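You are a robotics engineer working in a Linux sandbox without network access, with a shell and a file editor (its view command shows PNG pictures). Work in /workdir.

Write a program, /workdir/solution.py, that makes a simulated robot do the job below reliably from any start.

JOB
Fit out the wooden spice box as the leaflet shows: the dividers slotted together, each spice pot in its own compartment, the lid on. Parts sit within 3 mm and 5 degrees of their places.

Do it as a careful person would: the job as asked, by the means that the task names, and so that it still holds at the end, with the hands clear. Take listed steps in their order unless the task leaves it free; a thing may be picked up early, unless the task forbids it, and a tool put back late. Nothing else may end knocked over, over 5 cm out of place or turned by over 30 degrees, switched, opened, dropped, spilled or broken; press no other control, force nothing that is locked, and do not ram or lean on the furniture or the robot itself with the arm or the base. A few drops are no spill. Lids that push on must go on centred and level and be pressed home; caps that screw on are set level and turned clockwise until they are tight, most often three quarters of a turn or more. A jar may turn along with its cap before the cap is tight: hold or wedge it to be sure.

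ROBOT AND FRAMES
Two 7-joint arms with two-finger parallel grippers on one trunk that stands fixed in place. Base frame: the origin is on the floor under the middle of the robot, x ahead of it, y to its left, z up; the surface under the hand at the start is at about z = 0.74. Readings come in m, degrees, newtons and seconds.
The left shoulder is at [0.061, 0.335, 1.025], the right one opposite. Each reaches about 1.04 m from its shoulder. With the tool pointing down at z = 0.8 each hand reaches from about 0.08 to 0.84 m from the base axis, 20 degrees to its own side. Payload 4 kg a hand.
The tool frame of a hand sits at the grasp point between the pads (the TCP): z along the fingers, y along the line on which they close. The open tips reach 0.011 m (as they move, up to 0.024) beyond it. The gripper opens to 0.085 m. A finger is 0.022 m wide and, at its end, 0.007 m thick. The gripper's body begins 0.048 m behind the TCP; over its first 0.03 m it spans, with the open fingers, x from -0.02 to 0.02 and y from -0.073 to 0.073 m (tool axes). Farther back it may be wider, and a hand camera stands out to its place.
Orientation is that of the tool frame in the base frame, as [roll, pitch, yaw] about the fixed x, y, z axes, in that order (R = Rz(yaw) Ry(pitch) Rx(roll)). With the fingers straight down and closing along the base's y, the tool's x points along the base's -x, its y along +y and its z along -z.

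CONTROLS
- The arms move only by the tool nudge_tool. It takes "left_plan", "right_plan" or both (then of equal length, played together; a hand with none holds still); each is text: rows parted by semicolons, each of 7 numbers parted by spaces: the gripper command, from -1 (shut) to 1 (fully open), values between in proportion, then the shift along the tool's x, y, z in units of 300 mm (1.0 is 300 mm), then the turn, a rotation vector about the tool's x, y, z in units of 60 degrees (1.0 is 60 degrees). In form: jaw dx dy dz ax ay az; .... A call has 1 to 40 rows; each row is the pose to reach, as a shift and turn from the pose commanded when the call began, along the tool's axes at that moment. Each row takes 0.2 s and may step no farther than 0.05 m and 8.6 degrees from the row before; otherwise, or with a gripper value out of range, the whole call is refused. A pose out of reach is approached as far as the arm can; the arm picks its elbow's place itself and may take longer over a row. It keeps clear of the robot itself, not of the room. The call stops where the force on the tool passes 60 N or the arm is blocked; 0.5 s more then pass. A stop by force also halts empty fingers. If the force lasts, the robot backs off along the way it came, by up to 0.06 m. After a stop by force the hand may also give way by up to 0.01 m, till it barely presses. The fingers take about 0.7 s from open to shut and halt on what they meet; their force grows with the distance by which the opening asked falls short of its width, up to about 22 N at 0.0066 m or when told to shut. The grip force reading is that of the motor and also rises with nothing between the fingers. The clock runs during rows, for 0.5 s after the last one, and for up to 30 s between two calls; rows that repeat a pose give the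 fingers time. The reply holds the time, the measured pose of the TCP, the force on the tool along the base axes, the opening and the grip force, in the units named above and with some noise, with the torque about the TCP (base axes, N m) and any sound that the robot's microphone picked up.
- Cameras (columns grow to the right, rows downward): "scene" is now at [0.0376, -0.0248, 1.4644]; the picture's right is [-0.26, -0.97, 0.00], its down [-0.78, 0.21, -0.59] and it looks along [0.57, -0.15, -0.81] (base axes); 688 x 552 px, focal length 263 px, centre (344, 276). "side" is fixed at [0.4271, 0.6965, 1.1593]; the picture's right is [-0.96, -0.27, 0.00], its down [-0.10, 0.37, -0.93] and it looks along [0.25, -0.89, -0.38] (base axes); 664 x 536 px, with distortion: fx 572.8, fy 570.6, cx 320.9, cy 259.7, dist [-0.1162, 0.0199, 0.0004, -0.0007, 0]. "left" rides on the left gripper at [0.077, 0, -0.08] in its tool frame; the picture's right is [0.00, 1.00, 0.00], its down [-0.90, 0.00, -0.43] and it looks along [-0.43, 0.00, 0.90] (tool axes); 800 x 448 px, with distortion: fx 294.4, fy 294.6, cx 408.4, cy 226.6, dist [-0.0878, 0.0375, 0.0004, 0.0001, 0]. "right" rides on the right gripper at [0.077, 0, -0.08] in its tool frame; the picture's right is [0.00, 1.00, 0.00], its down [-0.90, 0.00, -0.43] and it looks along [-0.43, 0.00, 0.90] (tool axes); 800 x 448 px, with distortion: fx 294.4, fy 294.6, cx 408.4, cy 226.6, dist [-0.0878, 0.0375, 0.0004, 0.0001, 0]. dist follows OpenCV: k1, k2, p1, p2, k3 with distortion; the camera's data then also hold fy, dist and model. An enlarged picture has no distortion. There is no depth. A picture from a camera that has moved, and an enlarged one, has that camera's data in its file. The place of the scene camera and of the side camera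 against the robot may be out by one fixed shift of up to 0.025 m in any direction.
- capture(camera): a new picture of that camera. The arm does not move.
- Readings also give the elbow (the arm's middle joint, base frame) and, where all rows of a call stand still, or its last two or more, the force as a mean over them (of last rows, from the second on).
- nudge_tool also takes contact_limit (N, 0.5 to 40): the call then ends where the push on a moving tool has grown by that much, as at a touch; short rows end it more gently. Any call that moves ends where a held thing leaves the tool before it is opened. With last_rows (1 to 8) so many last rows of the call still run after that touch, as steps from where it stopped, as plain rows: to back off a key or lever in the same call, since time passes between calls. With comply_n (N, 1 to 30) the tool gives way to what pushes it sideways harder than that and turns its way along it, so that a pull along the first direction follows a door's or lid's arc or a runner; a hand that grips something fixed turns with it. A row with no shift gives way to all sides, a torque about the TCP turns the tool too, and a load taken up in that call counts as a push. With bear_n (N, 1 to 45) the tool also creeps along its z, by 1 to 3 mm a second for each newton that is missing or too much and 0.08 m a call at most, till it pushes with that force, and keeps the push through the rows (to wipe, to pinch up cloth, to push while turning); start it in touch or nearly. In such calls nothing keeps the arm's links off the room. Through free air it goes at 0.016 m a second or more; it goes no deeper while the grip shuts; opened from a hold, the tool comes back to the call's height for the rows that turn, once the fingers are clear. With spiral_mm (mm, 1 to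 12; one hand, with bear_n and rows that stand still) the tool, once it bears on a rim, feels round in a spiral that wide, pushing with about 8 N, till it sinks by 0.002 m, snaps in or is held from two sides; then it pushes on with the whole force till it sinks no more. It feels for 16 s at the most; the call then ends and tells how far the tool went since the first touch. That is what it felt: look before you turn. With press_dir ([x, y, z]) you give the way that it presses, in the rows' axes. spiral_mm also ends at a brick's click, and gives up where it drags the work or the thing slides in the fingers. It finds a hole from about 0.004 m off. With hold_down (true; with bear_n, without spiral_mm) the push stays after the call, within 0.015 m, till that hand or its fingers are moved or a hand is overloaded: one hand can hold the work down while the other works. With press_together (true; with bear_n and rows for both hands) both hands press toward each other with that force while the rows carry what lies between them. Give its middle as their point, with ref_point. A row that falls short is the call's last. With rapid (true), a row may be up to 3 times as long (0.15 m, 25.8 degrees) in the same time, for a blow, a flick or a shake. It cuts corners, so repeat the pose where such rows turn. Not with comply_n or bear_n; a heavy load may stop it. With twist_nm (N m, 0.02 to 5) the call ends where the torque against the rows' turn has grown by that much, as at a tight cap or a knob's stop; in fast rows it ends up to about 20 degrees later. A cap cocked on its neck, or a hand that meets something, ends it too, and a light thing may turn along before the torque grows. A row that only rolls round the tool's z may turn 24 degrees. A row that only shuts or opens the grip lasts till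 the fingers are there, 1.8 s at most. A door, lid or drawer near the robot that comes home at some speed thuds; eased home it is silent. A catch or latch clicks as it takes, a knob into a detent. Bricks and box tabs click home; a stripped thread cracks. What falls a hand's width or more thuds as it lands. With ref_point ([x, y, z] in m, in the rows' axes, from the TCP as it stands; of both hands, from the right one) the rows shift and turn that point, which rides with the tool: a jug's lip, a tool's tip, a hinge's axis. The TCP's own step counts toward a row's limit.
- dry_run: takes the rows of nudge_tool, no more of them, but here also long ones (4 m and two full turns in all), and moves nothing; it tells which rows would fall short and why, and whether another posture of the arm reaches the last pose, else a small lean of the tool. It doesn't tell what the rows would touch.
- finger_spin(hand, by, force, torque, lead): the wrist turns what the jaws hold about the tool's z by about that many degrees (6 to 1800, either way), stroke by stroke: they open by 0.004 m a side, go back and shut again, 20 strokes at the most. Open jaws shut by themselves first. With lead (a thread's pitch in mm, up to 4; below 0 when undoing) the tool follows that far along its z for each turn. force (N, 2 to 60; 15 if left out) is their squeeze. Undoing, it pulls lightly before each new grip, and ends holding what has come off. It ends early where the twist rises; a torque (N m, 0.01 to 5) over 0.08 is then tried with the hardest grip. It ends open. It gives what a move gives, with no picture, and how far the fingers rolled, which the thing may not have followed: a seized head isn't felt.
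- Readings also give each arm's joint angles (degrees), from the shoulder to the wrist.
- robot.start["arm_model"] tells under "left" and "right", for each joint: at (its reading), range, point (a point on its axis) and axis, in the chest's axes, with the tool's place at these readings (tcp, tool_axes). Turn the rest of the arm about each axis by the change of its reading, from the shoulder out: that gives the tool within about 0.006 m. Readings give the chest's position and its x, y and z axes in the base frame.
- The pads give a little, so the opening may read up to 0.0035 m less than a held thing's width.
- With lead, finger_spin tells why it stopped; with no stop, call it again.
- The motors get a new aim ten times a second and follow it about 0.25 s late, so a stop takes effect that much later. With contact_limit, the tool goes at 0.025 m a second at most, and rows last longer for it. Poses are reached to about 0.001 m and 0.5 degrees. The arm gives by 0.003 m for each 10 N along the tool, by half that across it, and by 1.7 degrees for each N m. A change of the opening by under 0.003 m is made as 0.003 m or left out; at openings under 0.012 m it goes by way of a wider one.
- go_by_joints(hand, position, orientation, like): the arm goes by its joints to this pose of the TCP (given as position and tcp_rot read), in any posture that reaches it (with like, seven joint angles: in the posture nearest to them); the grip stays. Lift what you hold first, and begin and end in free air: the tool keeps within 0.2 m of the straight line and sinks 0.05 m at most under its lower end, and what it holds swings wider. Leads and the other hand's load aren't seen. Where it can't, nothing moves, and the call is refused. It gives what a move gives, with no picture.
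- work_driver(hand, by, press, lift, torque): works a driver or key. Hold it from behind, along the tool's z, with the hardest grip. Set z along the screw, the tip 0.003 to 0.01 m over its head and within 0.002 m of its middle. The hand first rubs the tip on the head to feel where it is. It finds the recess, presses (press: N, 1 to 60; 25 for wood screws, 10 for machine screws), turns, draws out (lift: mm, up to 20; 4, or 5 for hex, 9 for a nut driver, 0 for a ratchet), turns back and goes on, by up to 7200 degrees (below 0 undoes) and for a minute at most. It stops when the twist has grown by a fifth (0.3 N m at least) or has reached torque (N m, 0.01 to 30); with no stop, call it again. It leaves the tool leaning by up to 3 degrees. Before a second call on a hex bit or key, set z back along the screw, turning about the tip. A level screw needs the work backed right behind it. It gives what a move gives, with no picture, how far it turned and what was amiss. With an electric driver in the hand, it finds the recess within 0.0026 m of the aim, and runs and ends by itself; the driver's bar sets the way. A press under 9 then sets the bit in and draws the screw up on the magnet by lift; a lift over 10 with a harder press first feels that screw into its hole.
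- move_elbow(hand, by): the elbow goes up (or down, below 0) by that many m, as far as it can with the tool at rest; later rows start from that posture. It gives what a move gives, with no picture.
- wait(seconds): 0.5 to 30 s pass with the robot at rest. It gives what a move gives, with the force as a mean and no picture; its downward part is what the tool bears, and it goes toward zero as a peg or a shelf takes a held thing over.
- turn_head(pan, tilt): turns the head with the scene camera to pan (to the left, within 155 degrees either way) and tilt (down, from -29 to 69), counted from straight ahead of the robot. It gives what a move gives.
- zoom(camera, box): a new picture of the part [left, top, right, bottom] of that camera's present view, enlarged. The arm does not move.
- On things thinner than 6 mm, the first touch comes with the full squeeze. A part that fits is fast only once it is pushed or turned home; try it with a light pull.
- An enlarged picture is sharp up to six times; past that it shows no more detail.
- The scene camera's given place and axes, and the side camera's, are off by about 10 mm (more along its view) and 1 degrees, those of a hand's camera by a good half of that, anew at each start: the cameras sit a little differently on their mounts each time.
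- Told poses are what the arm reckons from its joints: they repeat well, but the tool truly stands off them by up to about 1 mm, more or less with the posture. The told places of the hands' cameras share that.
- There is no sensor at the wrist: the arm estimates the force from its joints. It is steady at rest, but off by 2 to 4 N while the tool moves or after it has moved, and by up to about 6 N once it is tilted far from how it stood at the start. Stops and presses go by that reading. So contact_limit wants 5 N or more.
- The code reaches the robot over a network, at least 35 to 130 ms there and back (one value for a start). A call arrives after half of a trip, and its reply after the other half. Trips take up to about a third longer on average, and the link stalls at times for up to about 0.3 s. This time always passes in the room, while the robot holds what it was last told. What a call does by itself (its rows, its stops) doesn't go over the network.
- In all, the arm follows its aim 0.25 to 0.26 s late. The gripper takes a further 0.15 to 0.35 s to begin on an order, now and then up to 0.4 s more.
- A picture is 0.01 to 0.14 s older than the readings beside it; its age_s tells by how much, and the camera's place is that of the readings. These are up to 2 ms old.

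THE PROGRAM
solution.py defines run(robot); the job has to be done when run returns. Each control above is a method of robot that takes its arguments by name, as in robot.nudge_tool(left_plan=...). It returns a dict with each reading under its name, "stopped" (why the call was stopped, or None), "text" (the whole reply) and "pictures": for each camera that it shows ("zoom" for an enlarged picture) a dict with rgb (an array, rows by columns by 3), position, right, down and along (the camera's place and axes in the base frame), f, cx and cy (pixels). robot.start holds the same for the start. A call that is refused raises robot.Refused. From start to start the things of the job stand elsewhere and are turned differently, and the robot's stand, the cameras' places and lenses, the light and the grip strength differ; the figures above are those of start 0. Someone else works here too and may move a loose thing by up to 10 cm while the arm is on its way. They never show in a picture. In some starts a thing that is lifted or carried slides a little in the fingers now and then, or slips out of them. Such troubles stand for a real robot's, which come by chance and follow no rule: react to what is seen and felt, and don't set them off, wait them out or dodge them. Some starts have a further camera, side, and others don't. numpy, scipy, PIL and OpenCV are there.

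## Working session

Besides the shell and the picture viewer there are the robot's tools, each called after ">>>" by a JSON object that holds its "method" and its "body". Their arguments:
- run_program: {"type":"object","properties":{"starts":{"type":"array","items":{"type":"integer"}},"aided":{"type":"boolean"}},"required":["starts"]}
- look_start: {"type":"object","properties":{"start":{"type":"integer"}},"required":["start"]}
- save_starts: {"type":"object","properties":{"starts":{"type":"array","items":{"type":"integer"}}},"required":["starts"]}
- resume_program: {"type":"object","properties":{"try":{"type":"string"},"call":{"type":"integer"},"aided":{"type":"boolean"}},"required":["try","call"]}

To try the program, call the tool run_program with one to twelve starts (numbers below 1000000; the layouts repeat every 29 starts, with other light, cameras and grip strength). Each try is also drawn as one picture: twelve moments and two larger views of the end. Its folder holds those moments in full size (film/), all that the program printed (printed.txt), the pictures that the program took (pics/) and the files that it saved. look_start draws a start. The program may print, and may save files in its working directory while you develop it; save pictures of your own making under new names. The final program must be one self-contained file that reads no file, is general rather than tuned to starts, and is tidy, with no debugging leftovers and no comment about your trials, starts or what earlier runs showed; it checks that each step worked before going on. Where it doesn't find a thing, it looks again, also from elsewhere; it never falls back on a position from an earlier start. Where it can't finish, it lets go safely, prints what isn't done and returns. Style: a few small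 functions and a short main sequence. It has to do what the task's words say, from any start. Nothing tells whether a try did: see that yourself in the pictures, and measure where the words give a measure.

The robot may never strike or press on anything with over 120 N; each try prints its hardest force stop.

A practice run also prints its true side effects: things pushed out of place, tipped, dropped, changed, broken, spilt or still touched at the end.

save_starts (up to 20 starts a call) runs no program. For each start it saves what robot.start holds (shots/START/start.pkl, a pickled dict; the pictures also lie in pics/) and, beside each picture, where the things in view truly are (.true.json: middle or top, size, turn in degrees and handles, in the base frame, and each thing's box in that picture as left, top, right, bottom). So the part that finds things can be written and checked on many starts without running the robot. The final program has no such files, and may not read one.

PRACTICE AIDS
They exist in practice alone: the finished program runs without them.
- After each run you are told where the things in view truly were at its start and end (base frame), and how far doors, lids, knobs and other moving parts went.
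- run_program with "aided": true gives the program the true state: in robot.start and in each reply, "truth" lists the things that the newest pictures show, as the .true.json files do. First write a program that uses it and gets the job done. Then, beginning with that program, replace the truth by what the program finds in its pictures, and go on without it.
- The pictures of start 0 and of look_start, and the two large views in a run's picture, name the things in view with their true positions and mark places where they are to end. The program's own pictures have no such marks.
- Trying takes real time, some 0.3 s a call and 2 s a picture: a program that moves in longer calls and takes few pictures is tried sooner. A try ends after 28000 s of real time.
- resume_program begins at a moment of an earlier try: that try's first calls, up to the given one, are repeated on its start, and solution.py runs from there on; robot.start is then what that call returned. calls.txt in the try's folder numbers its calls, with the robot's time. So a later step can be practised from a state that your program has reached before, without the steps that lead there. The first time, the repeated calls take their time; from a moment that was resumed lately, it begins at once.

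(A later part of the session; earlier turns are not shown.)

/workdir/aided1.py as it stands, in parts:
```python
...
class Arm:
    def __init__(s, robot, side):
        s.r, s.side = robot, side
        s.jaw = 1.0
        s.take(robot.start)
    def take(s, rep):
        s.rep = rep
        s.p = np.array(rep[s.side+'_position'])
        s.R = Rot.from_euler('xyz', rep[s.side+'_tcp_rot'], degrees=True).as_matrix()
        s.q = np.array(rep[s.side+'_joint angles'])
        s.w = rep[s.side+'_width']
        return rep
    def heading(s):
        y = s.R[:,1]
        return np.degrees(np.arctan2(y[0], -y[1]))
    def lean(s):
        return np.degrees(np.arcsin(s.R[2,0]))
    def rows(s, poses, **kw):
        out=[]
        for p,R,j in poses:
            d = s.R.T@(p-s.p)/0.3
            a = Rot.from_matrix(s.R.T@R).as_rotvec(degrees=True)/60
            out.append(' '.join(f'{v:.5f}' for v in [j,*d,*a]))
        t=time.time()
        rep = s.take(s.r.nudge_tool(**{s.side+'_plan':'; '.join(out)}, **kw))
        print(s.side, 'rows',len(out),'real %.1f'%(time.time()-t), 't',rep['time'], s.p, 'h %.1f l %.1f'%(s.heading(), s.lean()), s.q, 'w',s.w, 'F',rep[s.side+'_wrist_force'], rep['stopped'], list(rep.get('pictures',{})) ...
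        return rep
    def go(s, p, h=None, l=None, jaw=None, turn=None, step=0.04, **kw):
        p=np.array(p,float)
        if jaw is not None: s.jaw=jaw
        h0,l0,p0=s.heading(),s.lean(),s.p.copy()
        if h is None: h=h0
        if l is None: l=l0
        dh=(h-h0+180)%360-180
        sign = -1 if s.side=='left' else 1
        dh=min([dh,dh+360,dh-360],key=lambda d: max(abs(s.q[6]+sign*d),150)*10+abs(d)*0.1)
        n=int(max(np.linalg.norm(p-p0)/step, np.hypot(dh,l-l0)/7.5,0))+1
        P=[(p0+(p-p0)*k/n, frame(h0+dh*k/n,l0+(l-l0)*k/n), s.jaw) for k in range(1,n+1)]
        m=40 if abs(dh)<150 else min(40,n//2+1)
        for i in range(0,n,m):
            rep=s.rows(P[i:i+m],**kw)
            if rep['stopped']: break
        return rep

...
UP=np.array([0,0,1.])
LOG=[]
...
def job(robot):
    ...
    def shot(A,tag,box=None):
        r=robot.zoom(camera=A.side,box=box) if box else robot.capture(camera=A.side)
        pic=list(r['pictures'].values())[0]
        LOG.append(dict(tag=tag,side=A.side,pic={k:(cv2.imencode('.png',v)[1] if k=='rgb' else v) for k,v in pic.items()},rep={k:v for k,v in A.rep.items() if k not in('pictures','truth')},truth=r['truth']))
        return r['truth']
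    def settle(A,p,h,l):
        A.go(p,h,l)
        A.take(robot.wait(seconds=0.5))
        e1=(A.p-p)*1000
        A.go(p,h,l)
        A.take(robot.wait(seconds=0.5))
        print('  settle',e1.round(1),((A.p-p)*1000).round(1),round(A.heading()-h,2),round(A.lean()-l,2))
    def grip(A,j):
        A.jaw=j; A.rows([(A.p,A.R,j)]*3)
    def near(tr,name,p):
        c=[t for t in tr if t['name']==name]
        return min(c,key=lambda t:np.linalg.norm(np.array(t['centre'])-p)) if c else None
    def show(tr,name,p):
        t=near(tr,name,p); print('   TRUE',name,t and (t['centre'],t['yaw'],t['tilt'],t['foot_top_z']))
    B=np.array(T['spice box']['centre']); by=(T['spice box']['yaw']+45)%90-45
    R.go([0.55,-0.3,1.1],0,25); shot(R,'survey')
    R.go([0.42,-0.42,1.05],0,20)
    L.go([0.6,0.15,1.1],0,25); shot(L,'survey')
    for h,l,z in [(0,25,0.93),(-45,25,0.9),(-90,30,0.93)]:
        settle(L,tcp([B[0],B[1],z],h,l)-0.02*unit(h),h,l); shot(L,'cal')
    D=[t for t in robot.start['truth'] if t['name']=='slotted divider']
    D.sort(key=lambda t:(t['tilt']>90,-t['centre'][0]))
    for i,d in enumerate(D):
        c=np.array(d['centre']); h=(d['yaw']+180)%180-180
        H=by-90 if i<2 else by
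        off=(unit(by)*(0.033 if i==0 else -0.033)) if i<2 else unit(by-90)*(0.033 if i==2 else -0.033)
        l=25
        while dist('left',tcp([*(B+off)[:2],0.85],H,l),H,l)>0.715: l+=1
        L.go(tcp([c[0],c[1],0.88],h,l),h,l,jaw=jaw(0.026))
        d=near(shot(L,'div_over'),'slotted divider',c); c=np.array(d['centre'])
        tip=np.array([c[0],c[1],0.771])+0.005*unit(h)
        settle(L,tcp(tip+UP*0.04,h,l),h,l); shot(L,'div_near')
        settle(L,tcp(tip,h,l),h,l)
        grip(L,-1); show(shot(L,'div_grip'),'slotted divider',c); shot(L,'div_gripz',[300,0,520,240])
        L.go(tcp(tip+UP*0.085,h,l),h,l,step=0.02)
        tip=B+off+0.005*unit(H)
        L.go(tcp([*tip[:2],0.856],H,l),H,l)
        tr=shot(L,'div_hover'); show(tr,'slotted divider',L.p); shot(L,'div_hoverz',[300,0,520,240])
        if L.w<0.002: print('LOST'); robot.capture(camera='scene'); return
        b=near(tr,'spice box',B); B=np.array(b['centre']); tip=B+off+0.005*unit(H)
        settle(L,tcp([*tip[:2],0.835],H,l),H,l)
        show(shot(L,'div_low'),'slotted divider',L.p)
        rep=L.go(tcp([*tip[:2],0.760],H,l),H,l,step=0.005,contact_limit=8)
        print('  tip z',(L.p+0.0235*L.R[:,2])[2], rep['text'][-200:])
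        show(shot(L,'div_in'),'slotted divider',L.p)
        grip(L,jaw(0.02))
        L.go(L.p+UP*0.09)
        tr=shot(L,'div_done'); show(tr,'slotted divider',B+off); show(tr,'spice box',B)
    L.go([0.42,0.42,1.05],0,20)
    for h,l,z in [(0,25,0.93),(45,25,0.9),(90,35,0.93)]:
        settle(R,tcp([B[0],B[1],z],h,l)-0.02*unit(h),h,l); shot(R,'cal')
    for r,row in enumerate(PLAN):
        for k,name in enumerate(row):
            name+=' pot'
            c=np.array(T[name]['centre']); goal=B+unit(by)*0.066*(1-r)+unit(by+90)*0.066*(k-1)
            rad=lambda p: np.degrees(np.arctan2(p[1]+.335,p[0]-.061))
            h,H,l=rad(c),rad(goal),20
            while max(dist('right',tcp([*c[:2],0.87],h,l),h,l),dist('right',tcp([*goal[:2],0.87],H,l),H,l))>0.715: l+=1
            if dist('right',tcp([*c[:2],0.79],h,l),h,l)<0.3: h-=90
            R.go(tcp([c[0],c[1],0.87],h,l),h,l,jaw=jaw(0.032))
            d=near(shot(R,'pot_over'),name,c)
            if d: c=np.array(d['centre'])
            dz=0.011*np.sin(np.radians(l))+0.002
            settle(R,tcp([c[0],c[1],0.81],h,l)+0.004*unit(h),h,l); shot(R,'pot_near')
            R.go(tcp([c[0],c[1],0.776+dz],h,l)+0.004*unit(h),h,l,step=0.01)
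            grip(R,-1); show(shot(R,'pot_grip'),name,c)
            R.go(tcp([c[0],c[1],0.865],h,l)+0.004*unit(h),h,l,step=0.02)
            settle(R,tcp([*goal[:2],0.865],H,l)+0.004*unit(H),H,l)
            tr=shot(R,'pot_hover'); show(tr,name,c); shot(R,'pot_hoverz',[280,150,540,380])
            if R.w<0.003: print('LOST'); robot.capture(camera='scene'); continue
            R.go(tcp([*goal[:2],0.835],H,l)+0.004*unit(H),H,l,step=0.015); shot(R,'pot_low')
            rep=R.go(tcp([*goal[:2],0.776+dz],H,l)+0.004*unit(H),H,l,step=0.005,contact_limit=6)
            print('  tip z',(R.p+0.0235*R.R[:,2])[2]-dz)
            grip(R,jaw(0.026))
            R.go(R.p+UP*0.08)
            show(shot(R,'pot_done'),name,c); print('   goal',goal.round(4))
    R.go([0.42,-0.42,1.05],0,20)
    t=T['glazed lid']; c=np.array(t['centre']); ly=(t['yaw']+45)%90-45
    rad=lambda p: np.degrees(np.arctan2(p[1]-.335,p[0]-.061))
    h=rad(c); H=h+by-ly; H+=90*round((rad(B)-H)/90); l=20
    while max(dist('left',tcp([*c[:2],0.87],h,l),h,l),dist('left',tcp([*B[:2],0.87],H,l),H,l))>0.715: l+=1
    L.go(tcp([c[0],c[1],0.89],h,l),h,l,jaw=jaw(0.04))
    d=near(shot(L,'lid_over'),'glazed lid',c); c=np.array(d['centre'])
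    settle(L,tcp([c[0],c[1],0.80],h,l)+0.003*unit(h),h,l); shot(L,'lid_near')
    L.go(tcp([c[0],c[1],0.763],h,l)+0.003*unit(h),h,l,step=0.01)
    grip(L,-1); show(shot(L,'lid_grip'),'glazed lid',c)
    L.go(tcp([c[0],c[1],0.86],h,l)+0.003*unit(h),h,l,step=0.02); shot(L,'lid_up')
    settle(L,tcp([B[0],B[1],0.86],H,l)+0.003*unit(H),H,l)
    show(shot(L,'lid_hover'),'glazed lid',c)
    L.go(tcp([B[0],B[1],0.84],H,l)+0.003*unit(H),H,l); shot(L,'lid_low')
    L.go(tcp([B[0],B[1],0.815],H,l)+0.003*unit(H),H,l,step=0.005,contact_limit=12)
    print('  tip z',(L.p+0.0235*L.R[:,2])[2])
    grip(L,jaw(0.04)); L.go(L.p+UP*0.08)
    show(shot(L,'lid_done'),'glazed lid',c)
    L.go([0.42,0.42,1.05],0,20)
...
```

View /workdir/v/a.png

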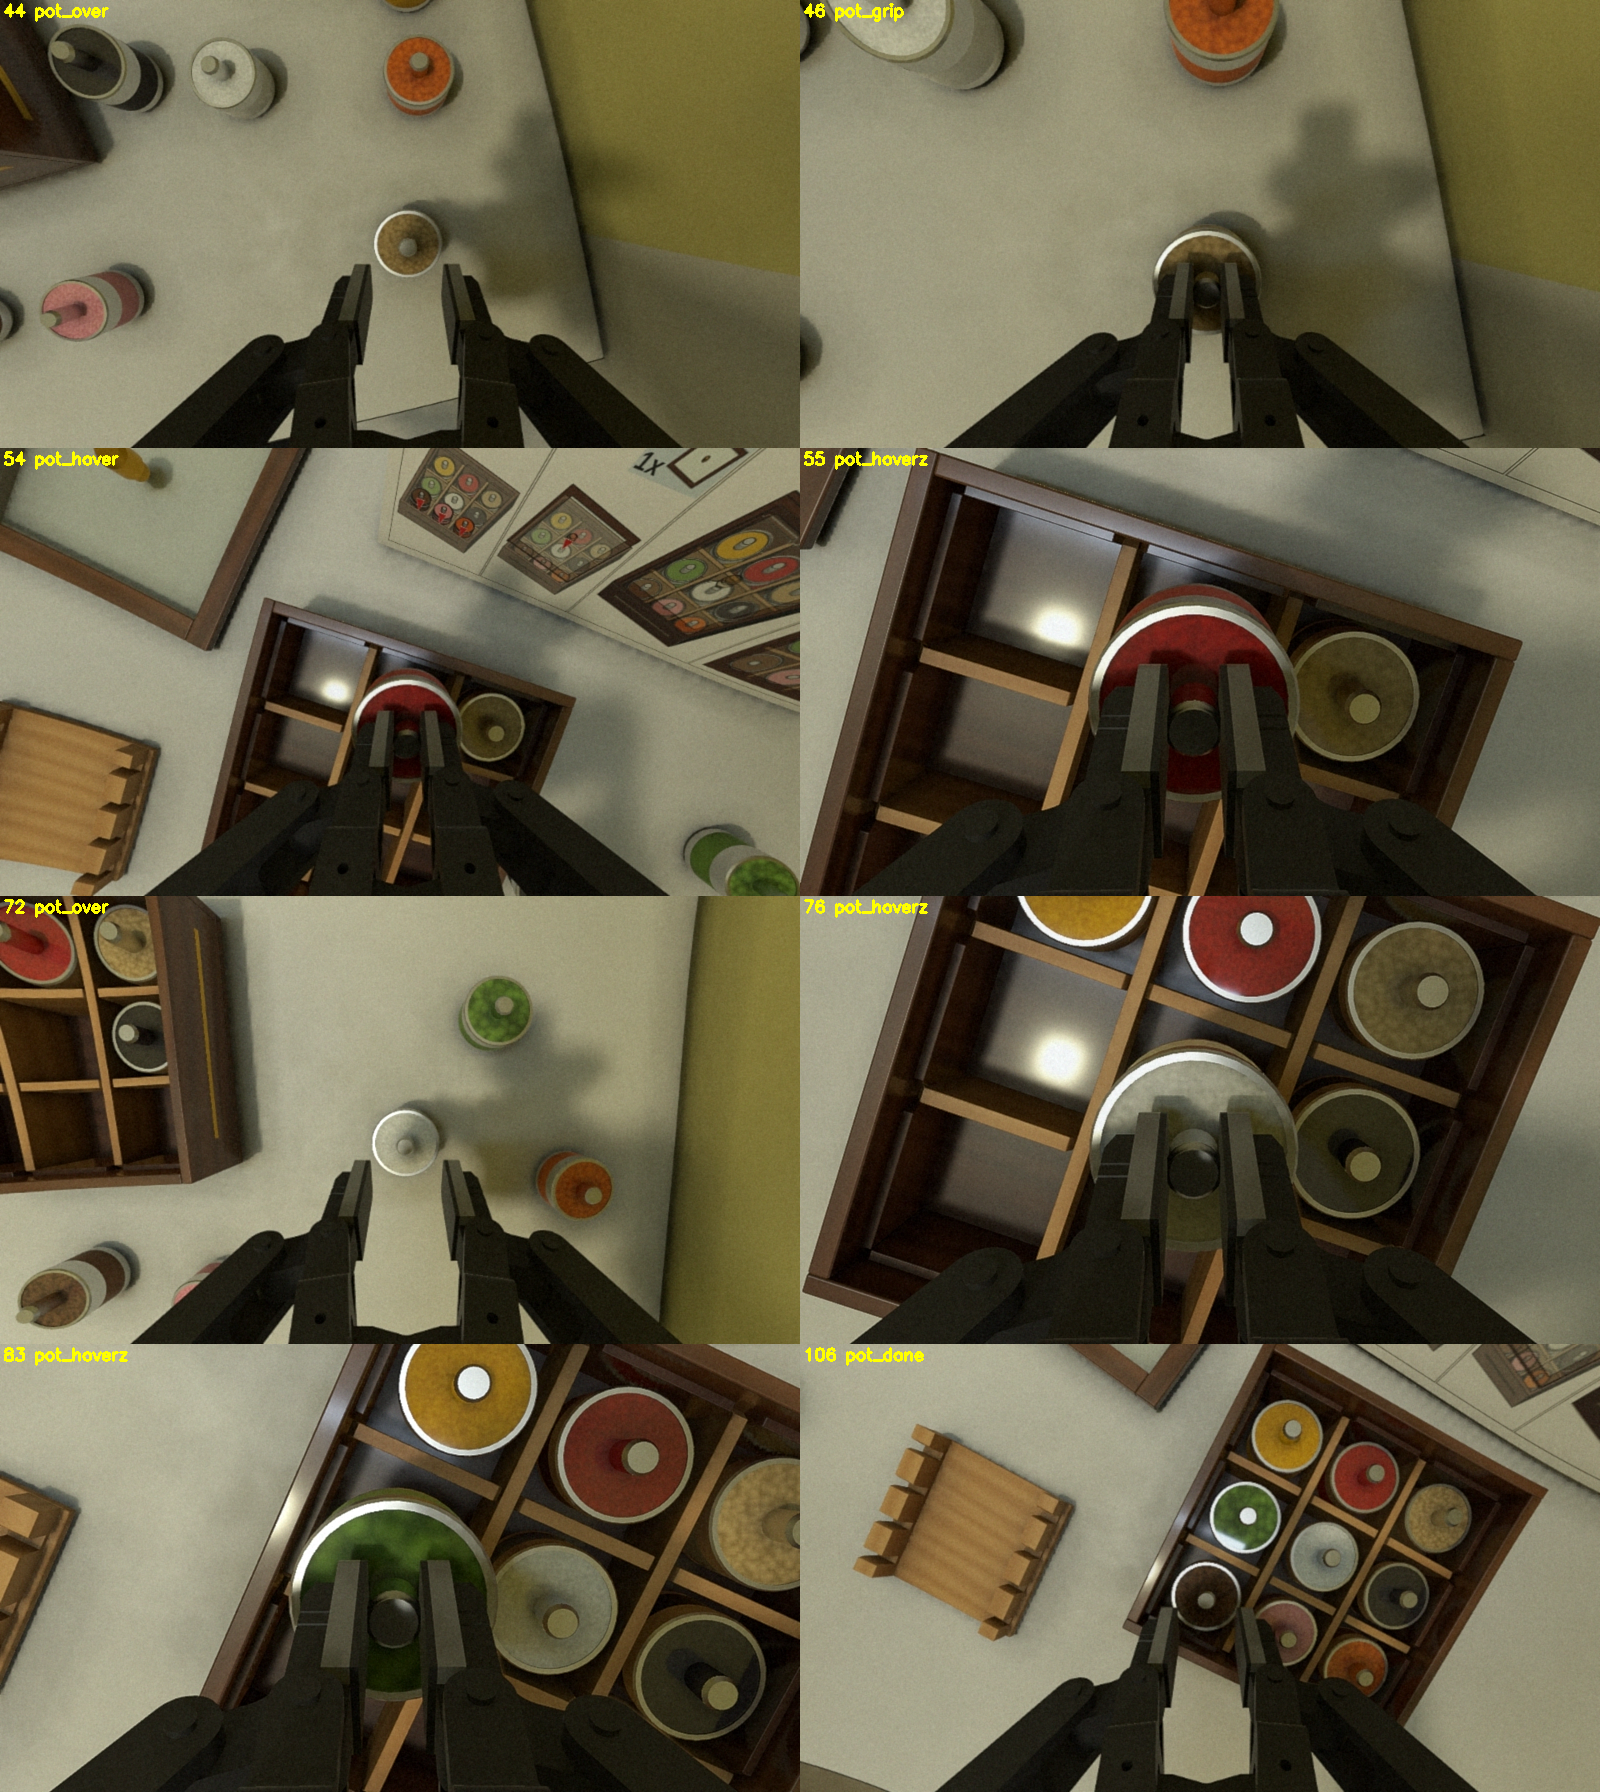

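View /workdir/v/b.png

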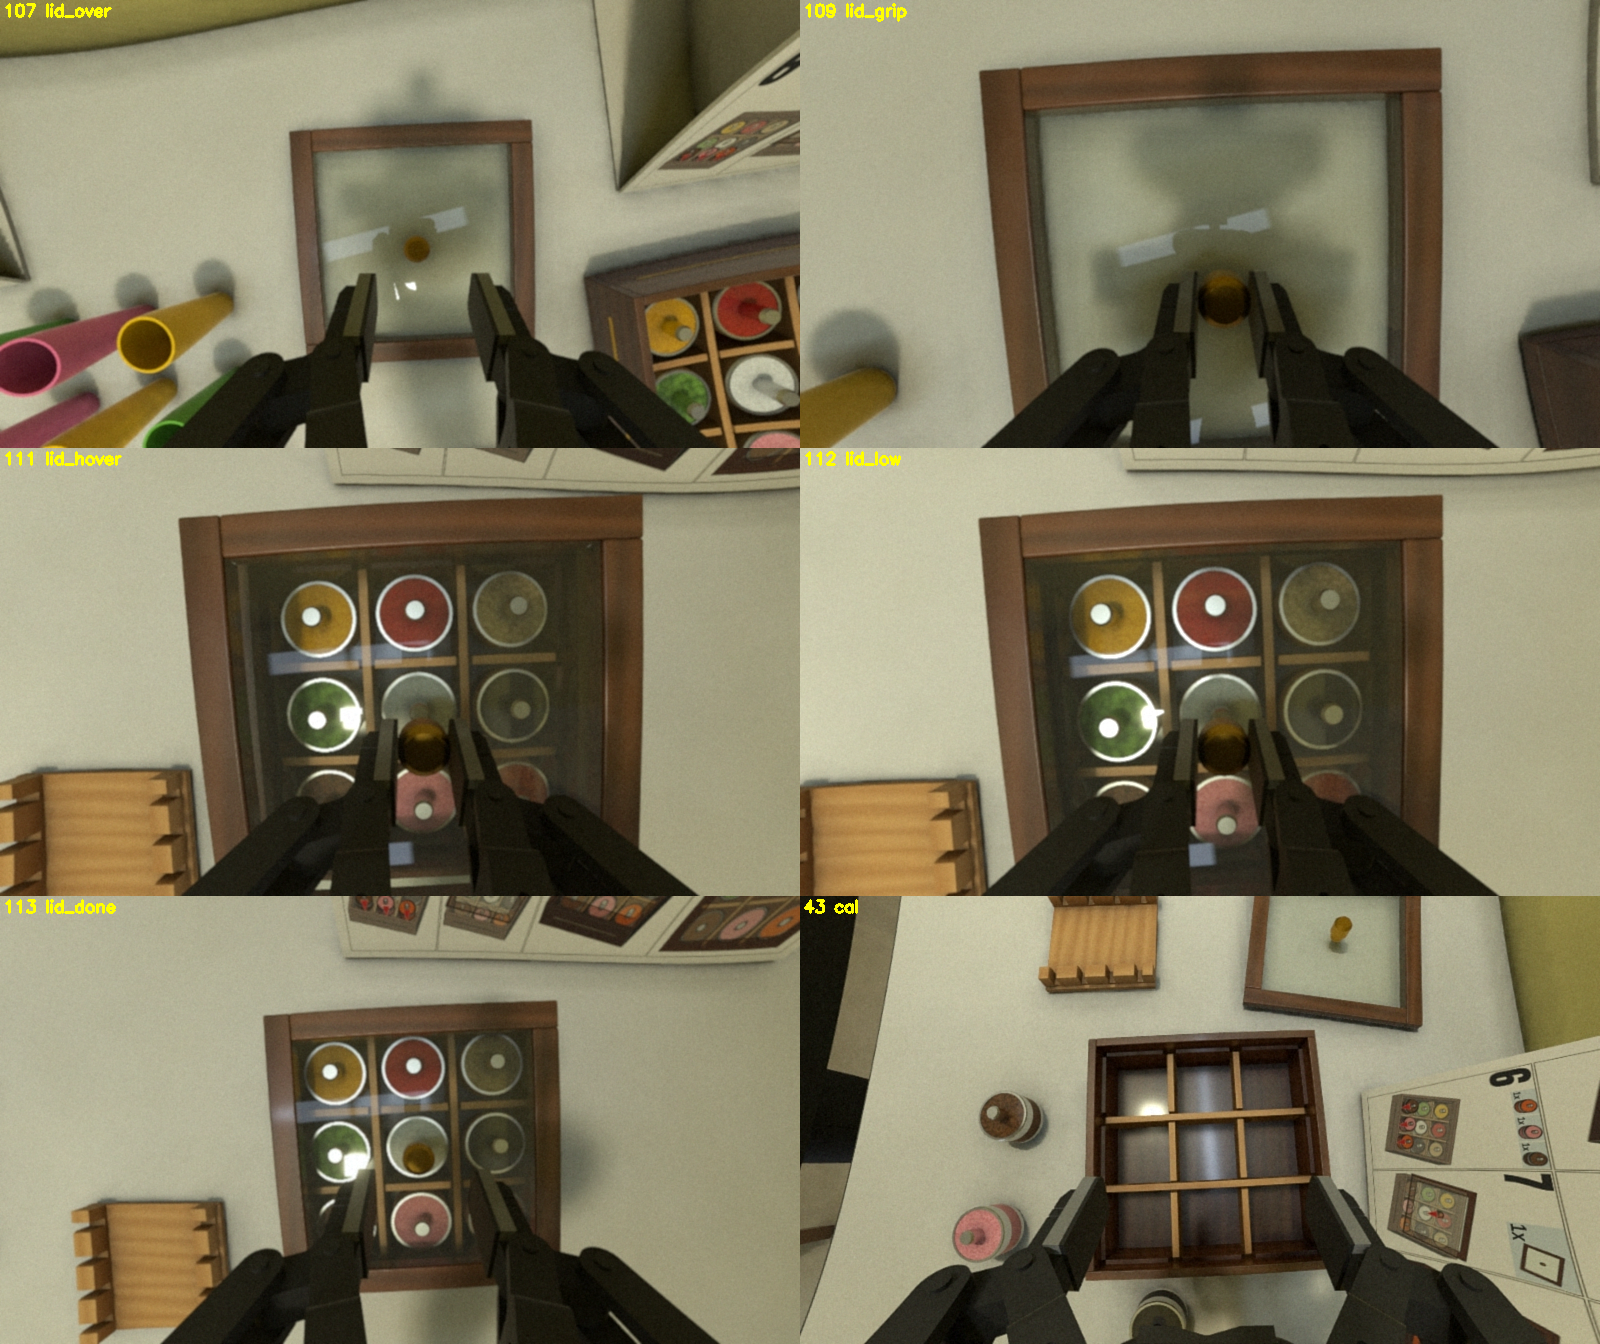

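```bash
cd /workdir; python3 - <<'E'
s=open('aided1.py').read()
s=s.replace("""        s.take(robot.start)
""","""        s.take(robot.start)
        s.cp,s.cR=s.p,s.R
""")
s=s.replace("""            d = s.R.T@(p-s.p)/0.3
            a = Rot.from_matrix(s.R.T@R)""","""            d = s.cR.T@(p-s.cp)/0.3
            a = Rot.from_matrix(s.cR.T@R)""")
s=s.replace("""        print(s.side, 'rows'""","""        s.cp,s.cR=poses[-1][:2]
        if rep['stopped']:
            u=poses[-1][0]-c0; n=np.linalg.norm(u)
            if 'on the row' in rep['stopped'] and n>1e-4: s.cp=c0+u*((s.p-c0)@u)/n**2
            else: s.cp,s.cR=s.p,s.R
        LOG.append(dict(tag='move',side=s.side,cp=s.cp,cR=s.cR,n=len(out),rep={k:v for k,v in rep.items() if k!='pictures'}))
        print(s.side, 'rows'""")
s=s.replace("        t=time.time()\n","        t=time.time(); c0=s.cp\n")
s=s.replace("y = s.R[:,1]","y = s.cR[:,1]").replace("np.arcsin(s.R[2,0])","np.arcsin(s.cR[2,0])").replace("s.p.copy()","s.cp.copy()")
s=s.replace("""        e1=(A.p-p)*1000
        A.go(p,h,l)
        A.take(robot.wait(seconds=0.5))
        print('  settle',e1.round(1),((A.p-p)*1000).round(1),round(A.heading()-h,2),round(A.lean()-l,2))
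""","""        print('  settle',((A.p-p)*1000).round(1),Rot.from_matrix(A.R@A.cR.T).as_rotvec(degrees=True).round(2))
""")
s=s.replace("A.rows([(A.p,A.R,j)]*3)","A.rows([(A.cp,A.cR,j)]*2)").replace("L.p+UP","L.cp+UP").replace("R.p+UP","R.cp+UP")
s=s.replace("""    L.go([0.6,0.15,1.1],0,25); shot(L,'survey')
""","""    L.go([0.42,0.42,1.05],0,20)
    pic=robot.start['pictures']['scene']; q=np.array([0.9,-0.08,0.85])-pic['position']; u,v=[pic[c]+pic['f']*(q@pic[a])/(q@pic['along']) for c,a in(('cx','right'),('cy','down'))]
    robot.zoom(camera='scene',box=[int(u-100),int(v-80),int(u+100),int(v+80)])
    L.go([0.6,0.15,1.1],0,25); shot(L,'survey')
""")
s=s.replace("; shot(L,'div_gripz',[300,0,520,240])","").replace("; shot(R,'pot_near')","").replace("; shot(R,'pot_low')","").replace("; shot(L,'lid_up')","")
s=s.replace("if L.w<0.002: print('LOST'); robot.capture(camera='scene'); return","if L.w<0.002: print('LOST'); robot.zoom(camera='scene',box=[180,150,480,390]); continue")
s=s.replace("if R.w<0.003: print('LOST'); robot.capture(camera='scene'); continue","if R.w<0.003: print('LOST'); robot.zoom(camera='scene',box=[220,150,520,390]); continue")
open('aided2.py','w').write(s)
E
cp aided2.py solution.py
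```

```text
(no output)
```

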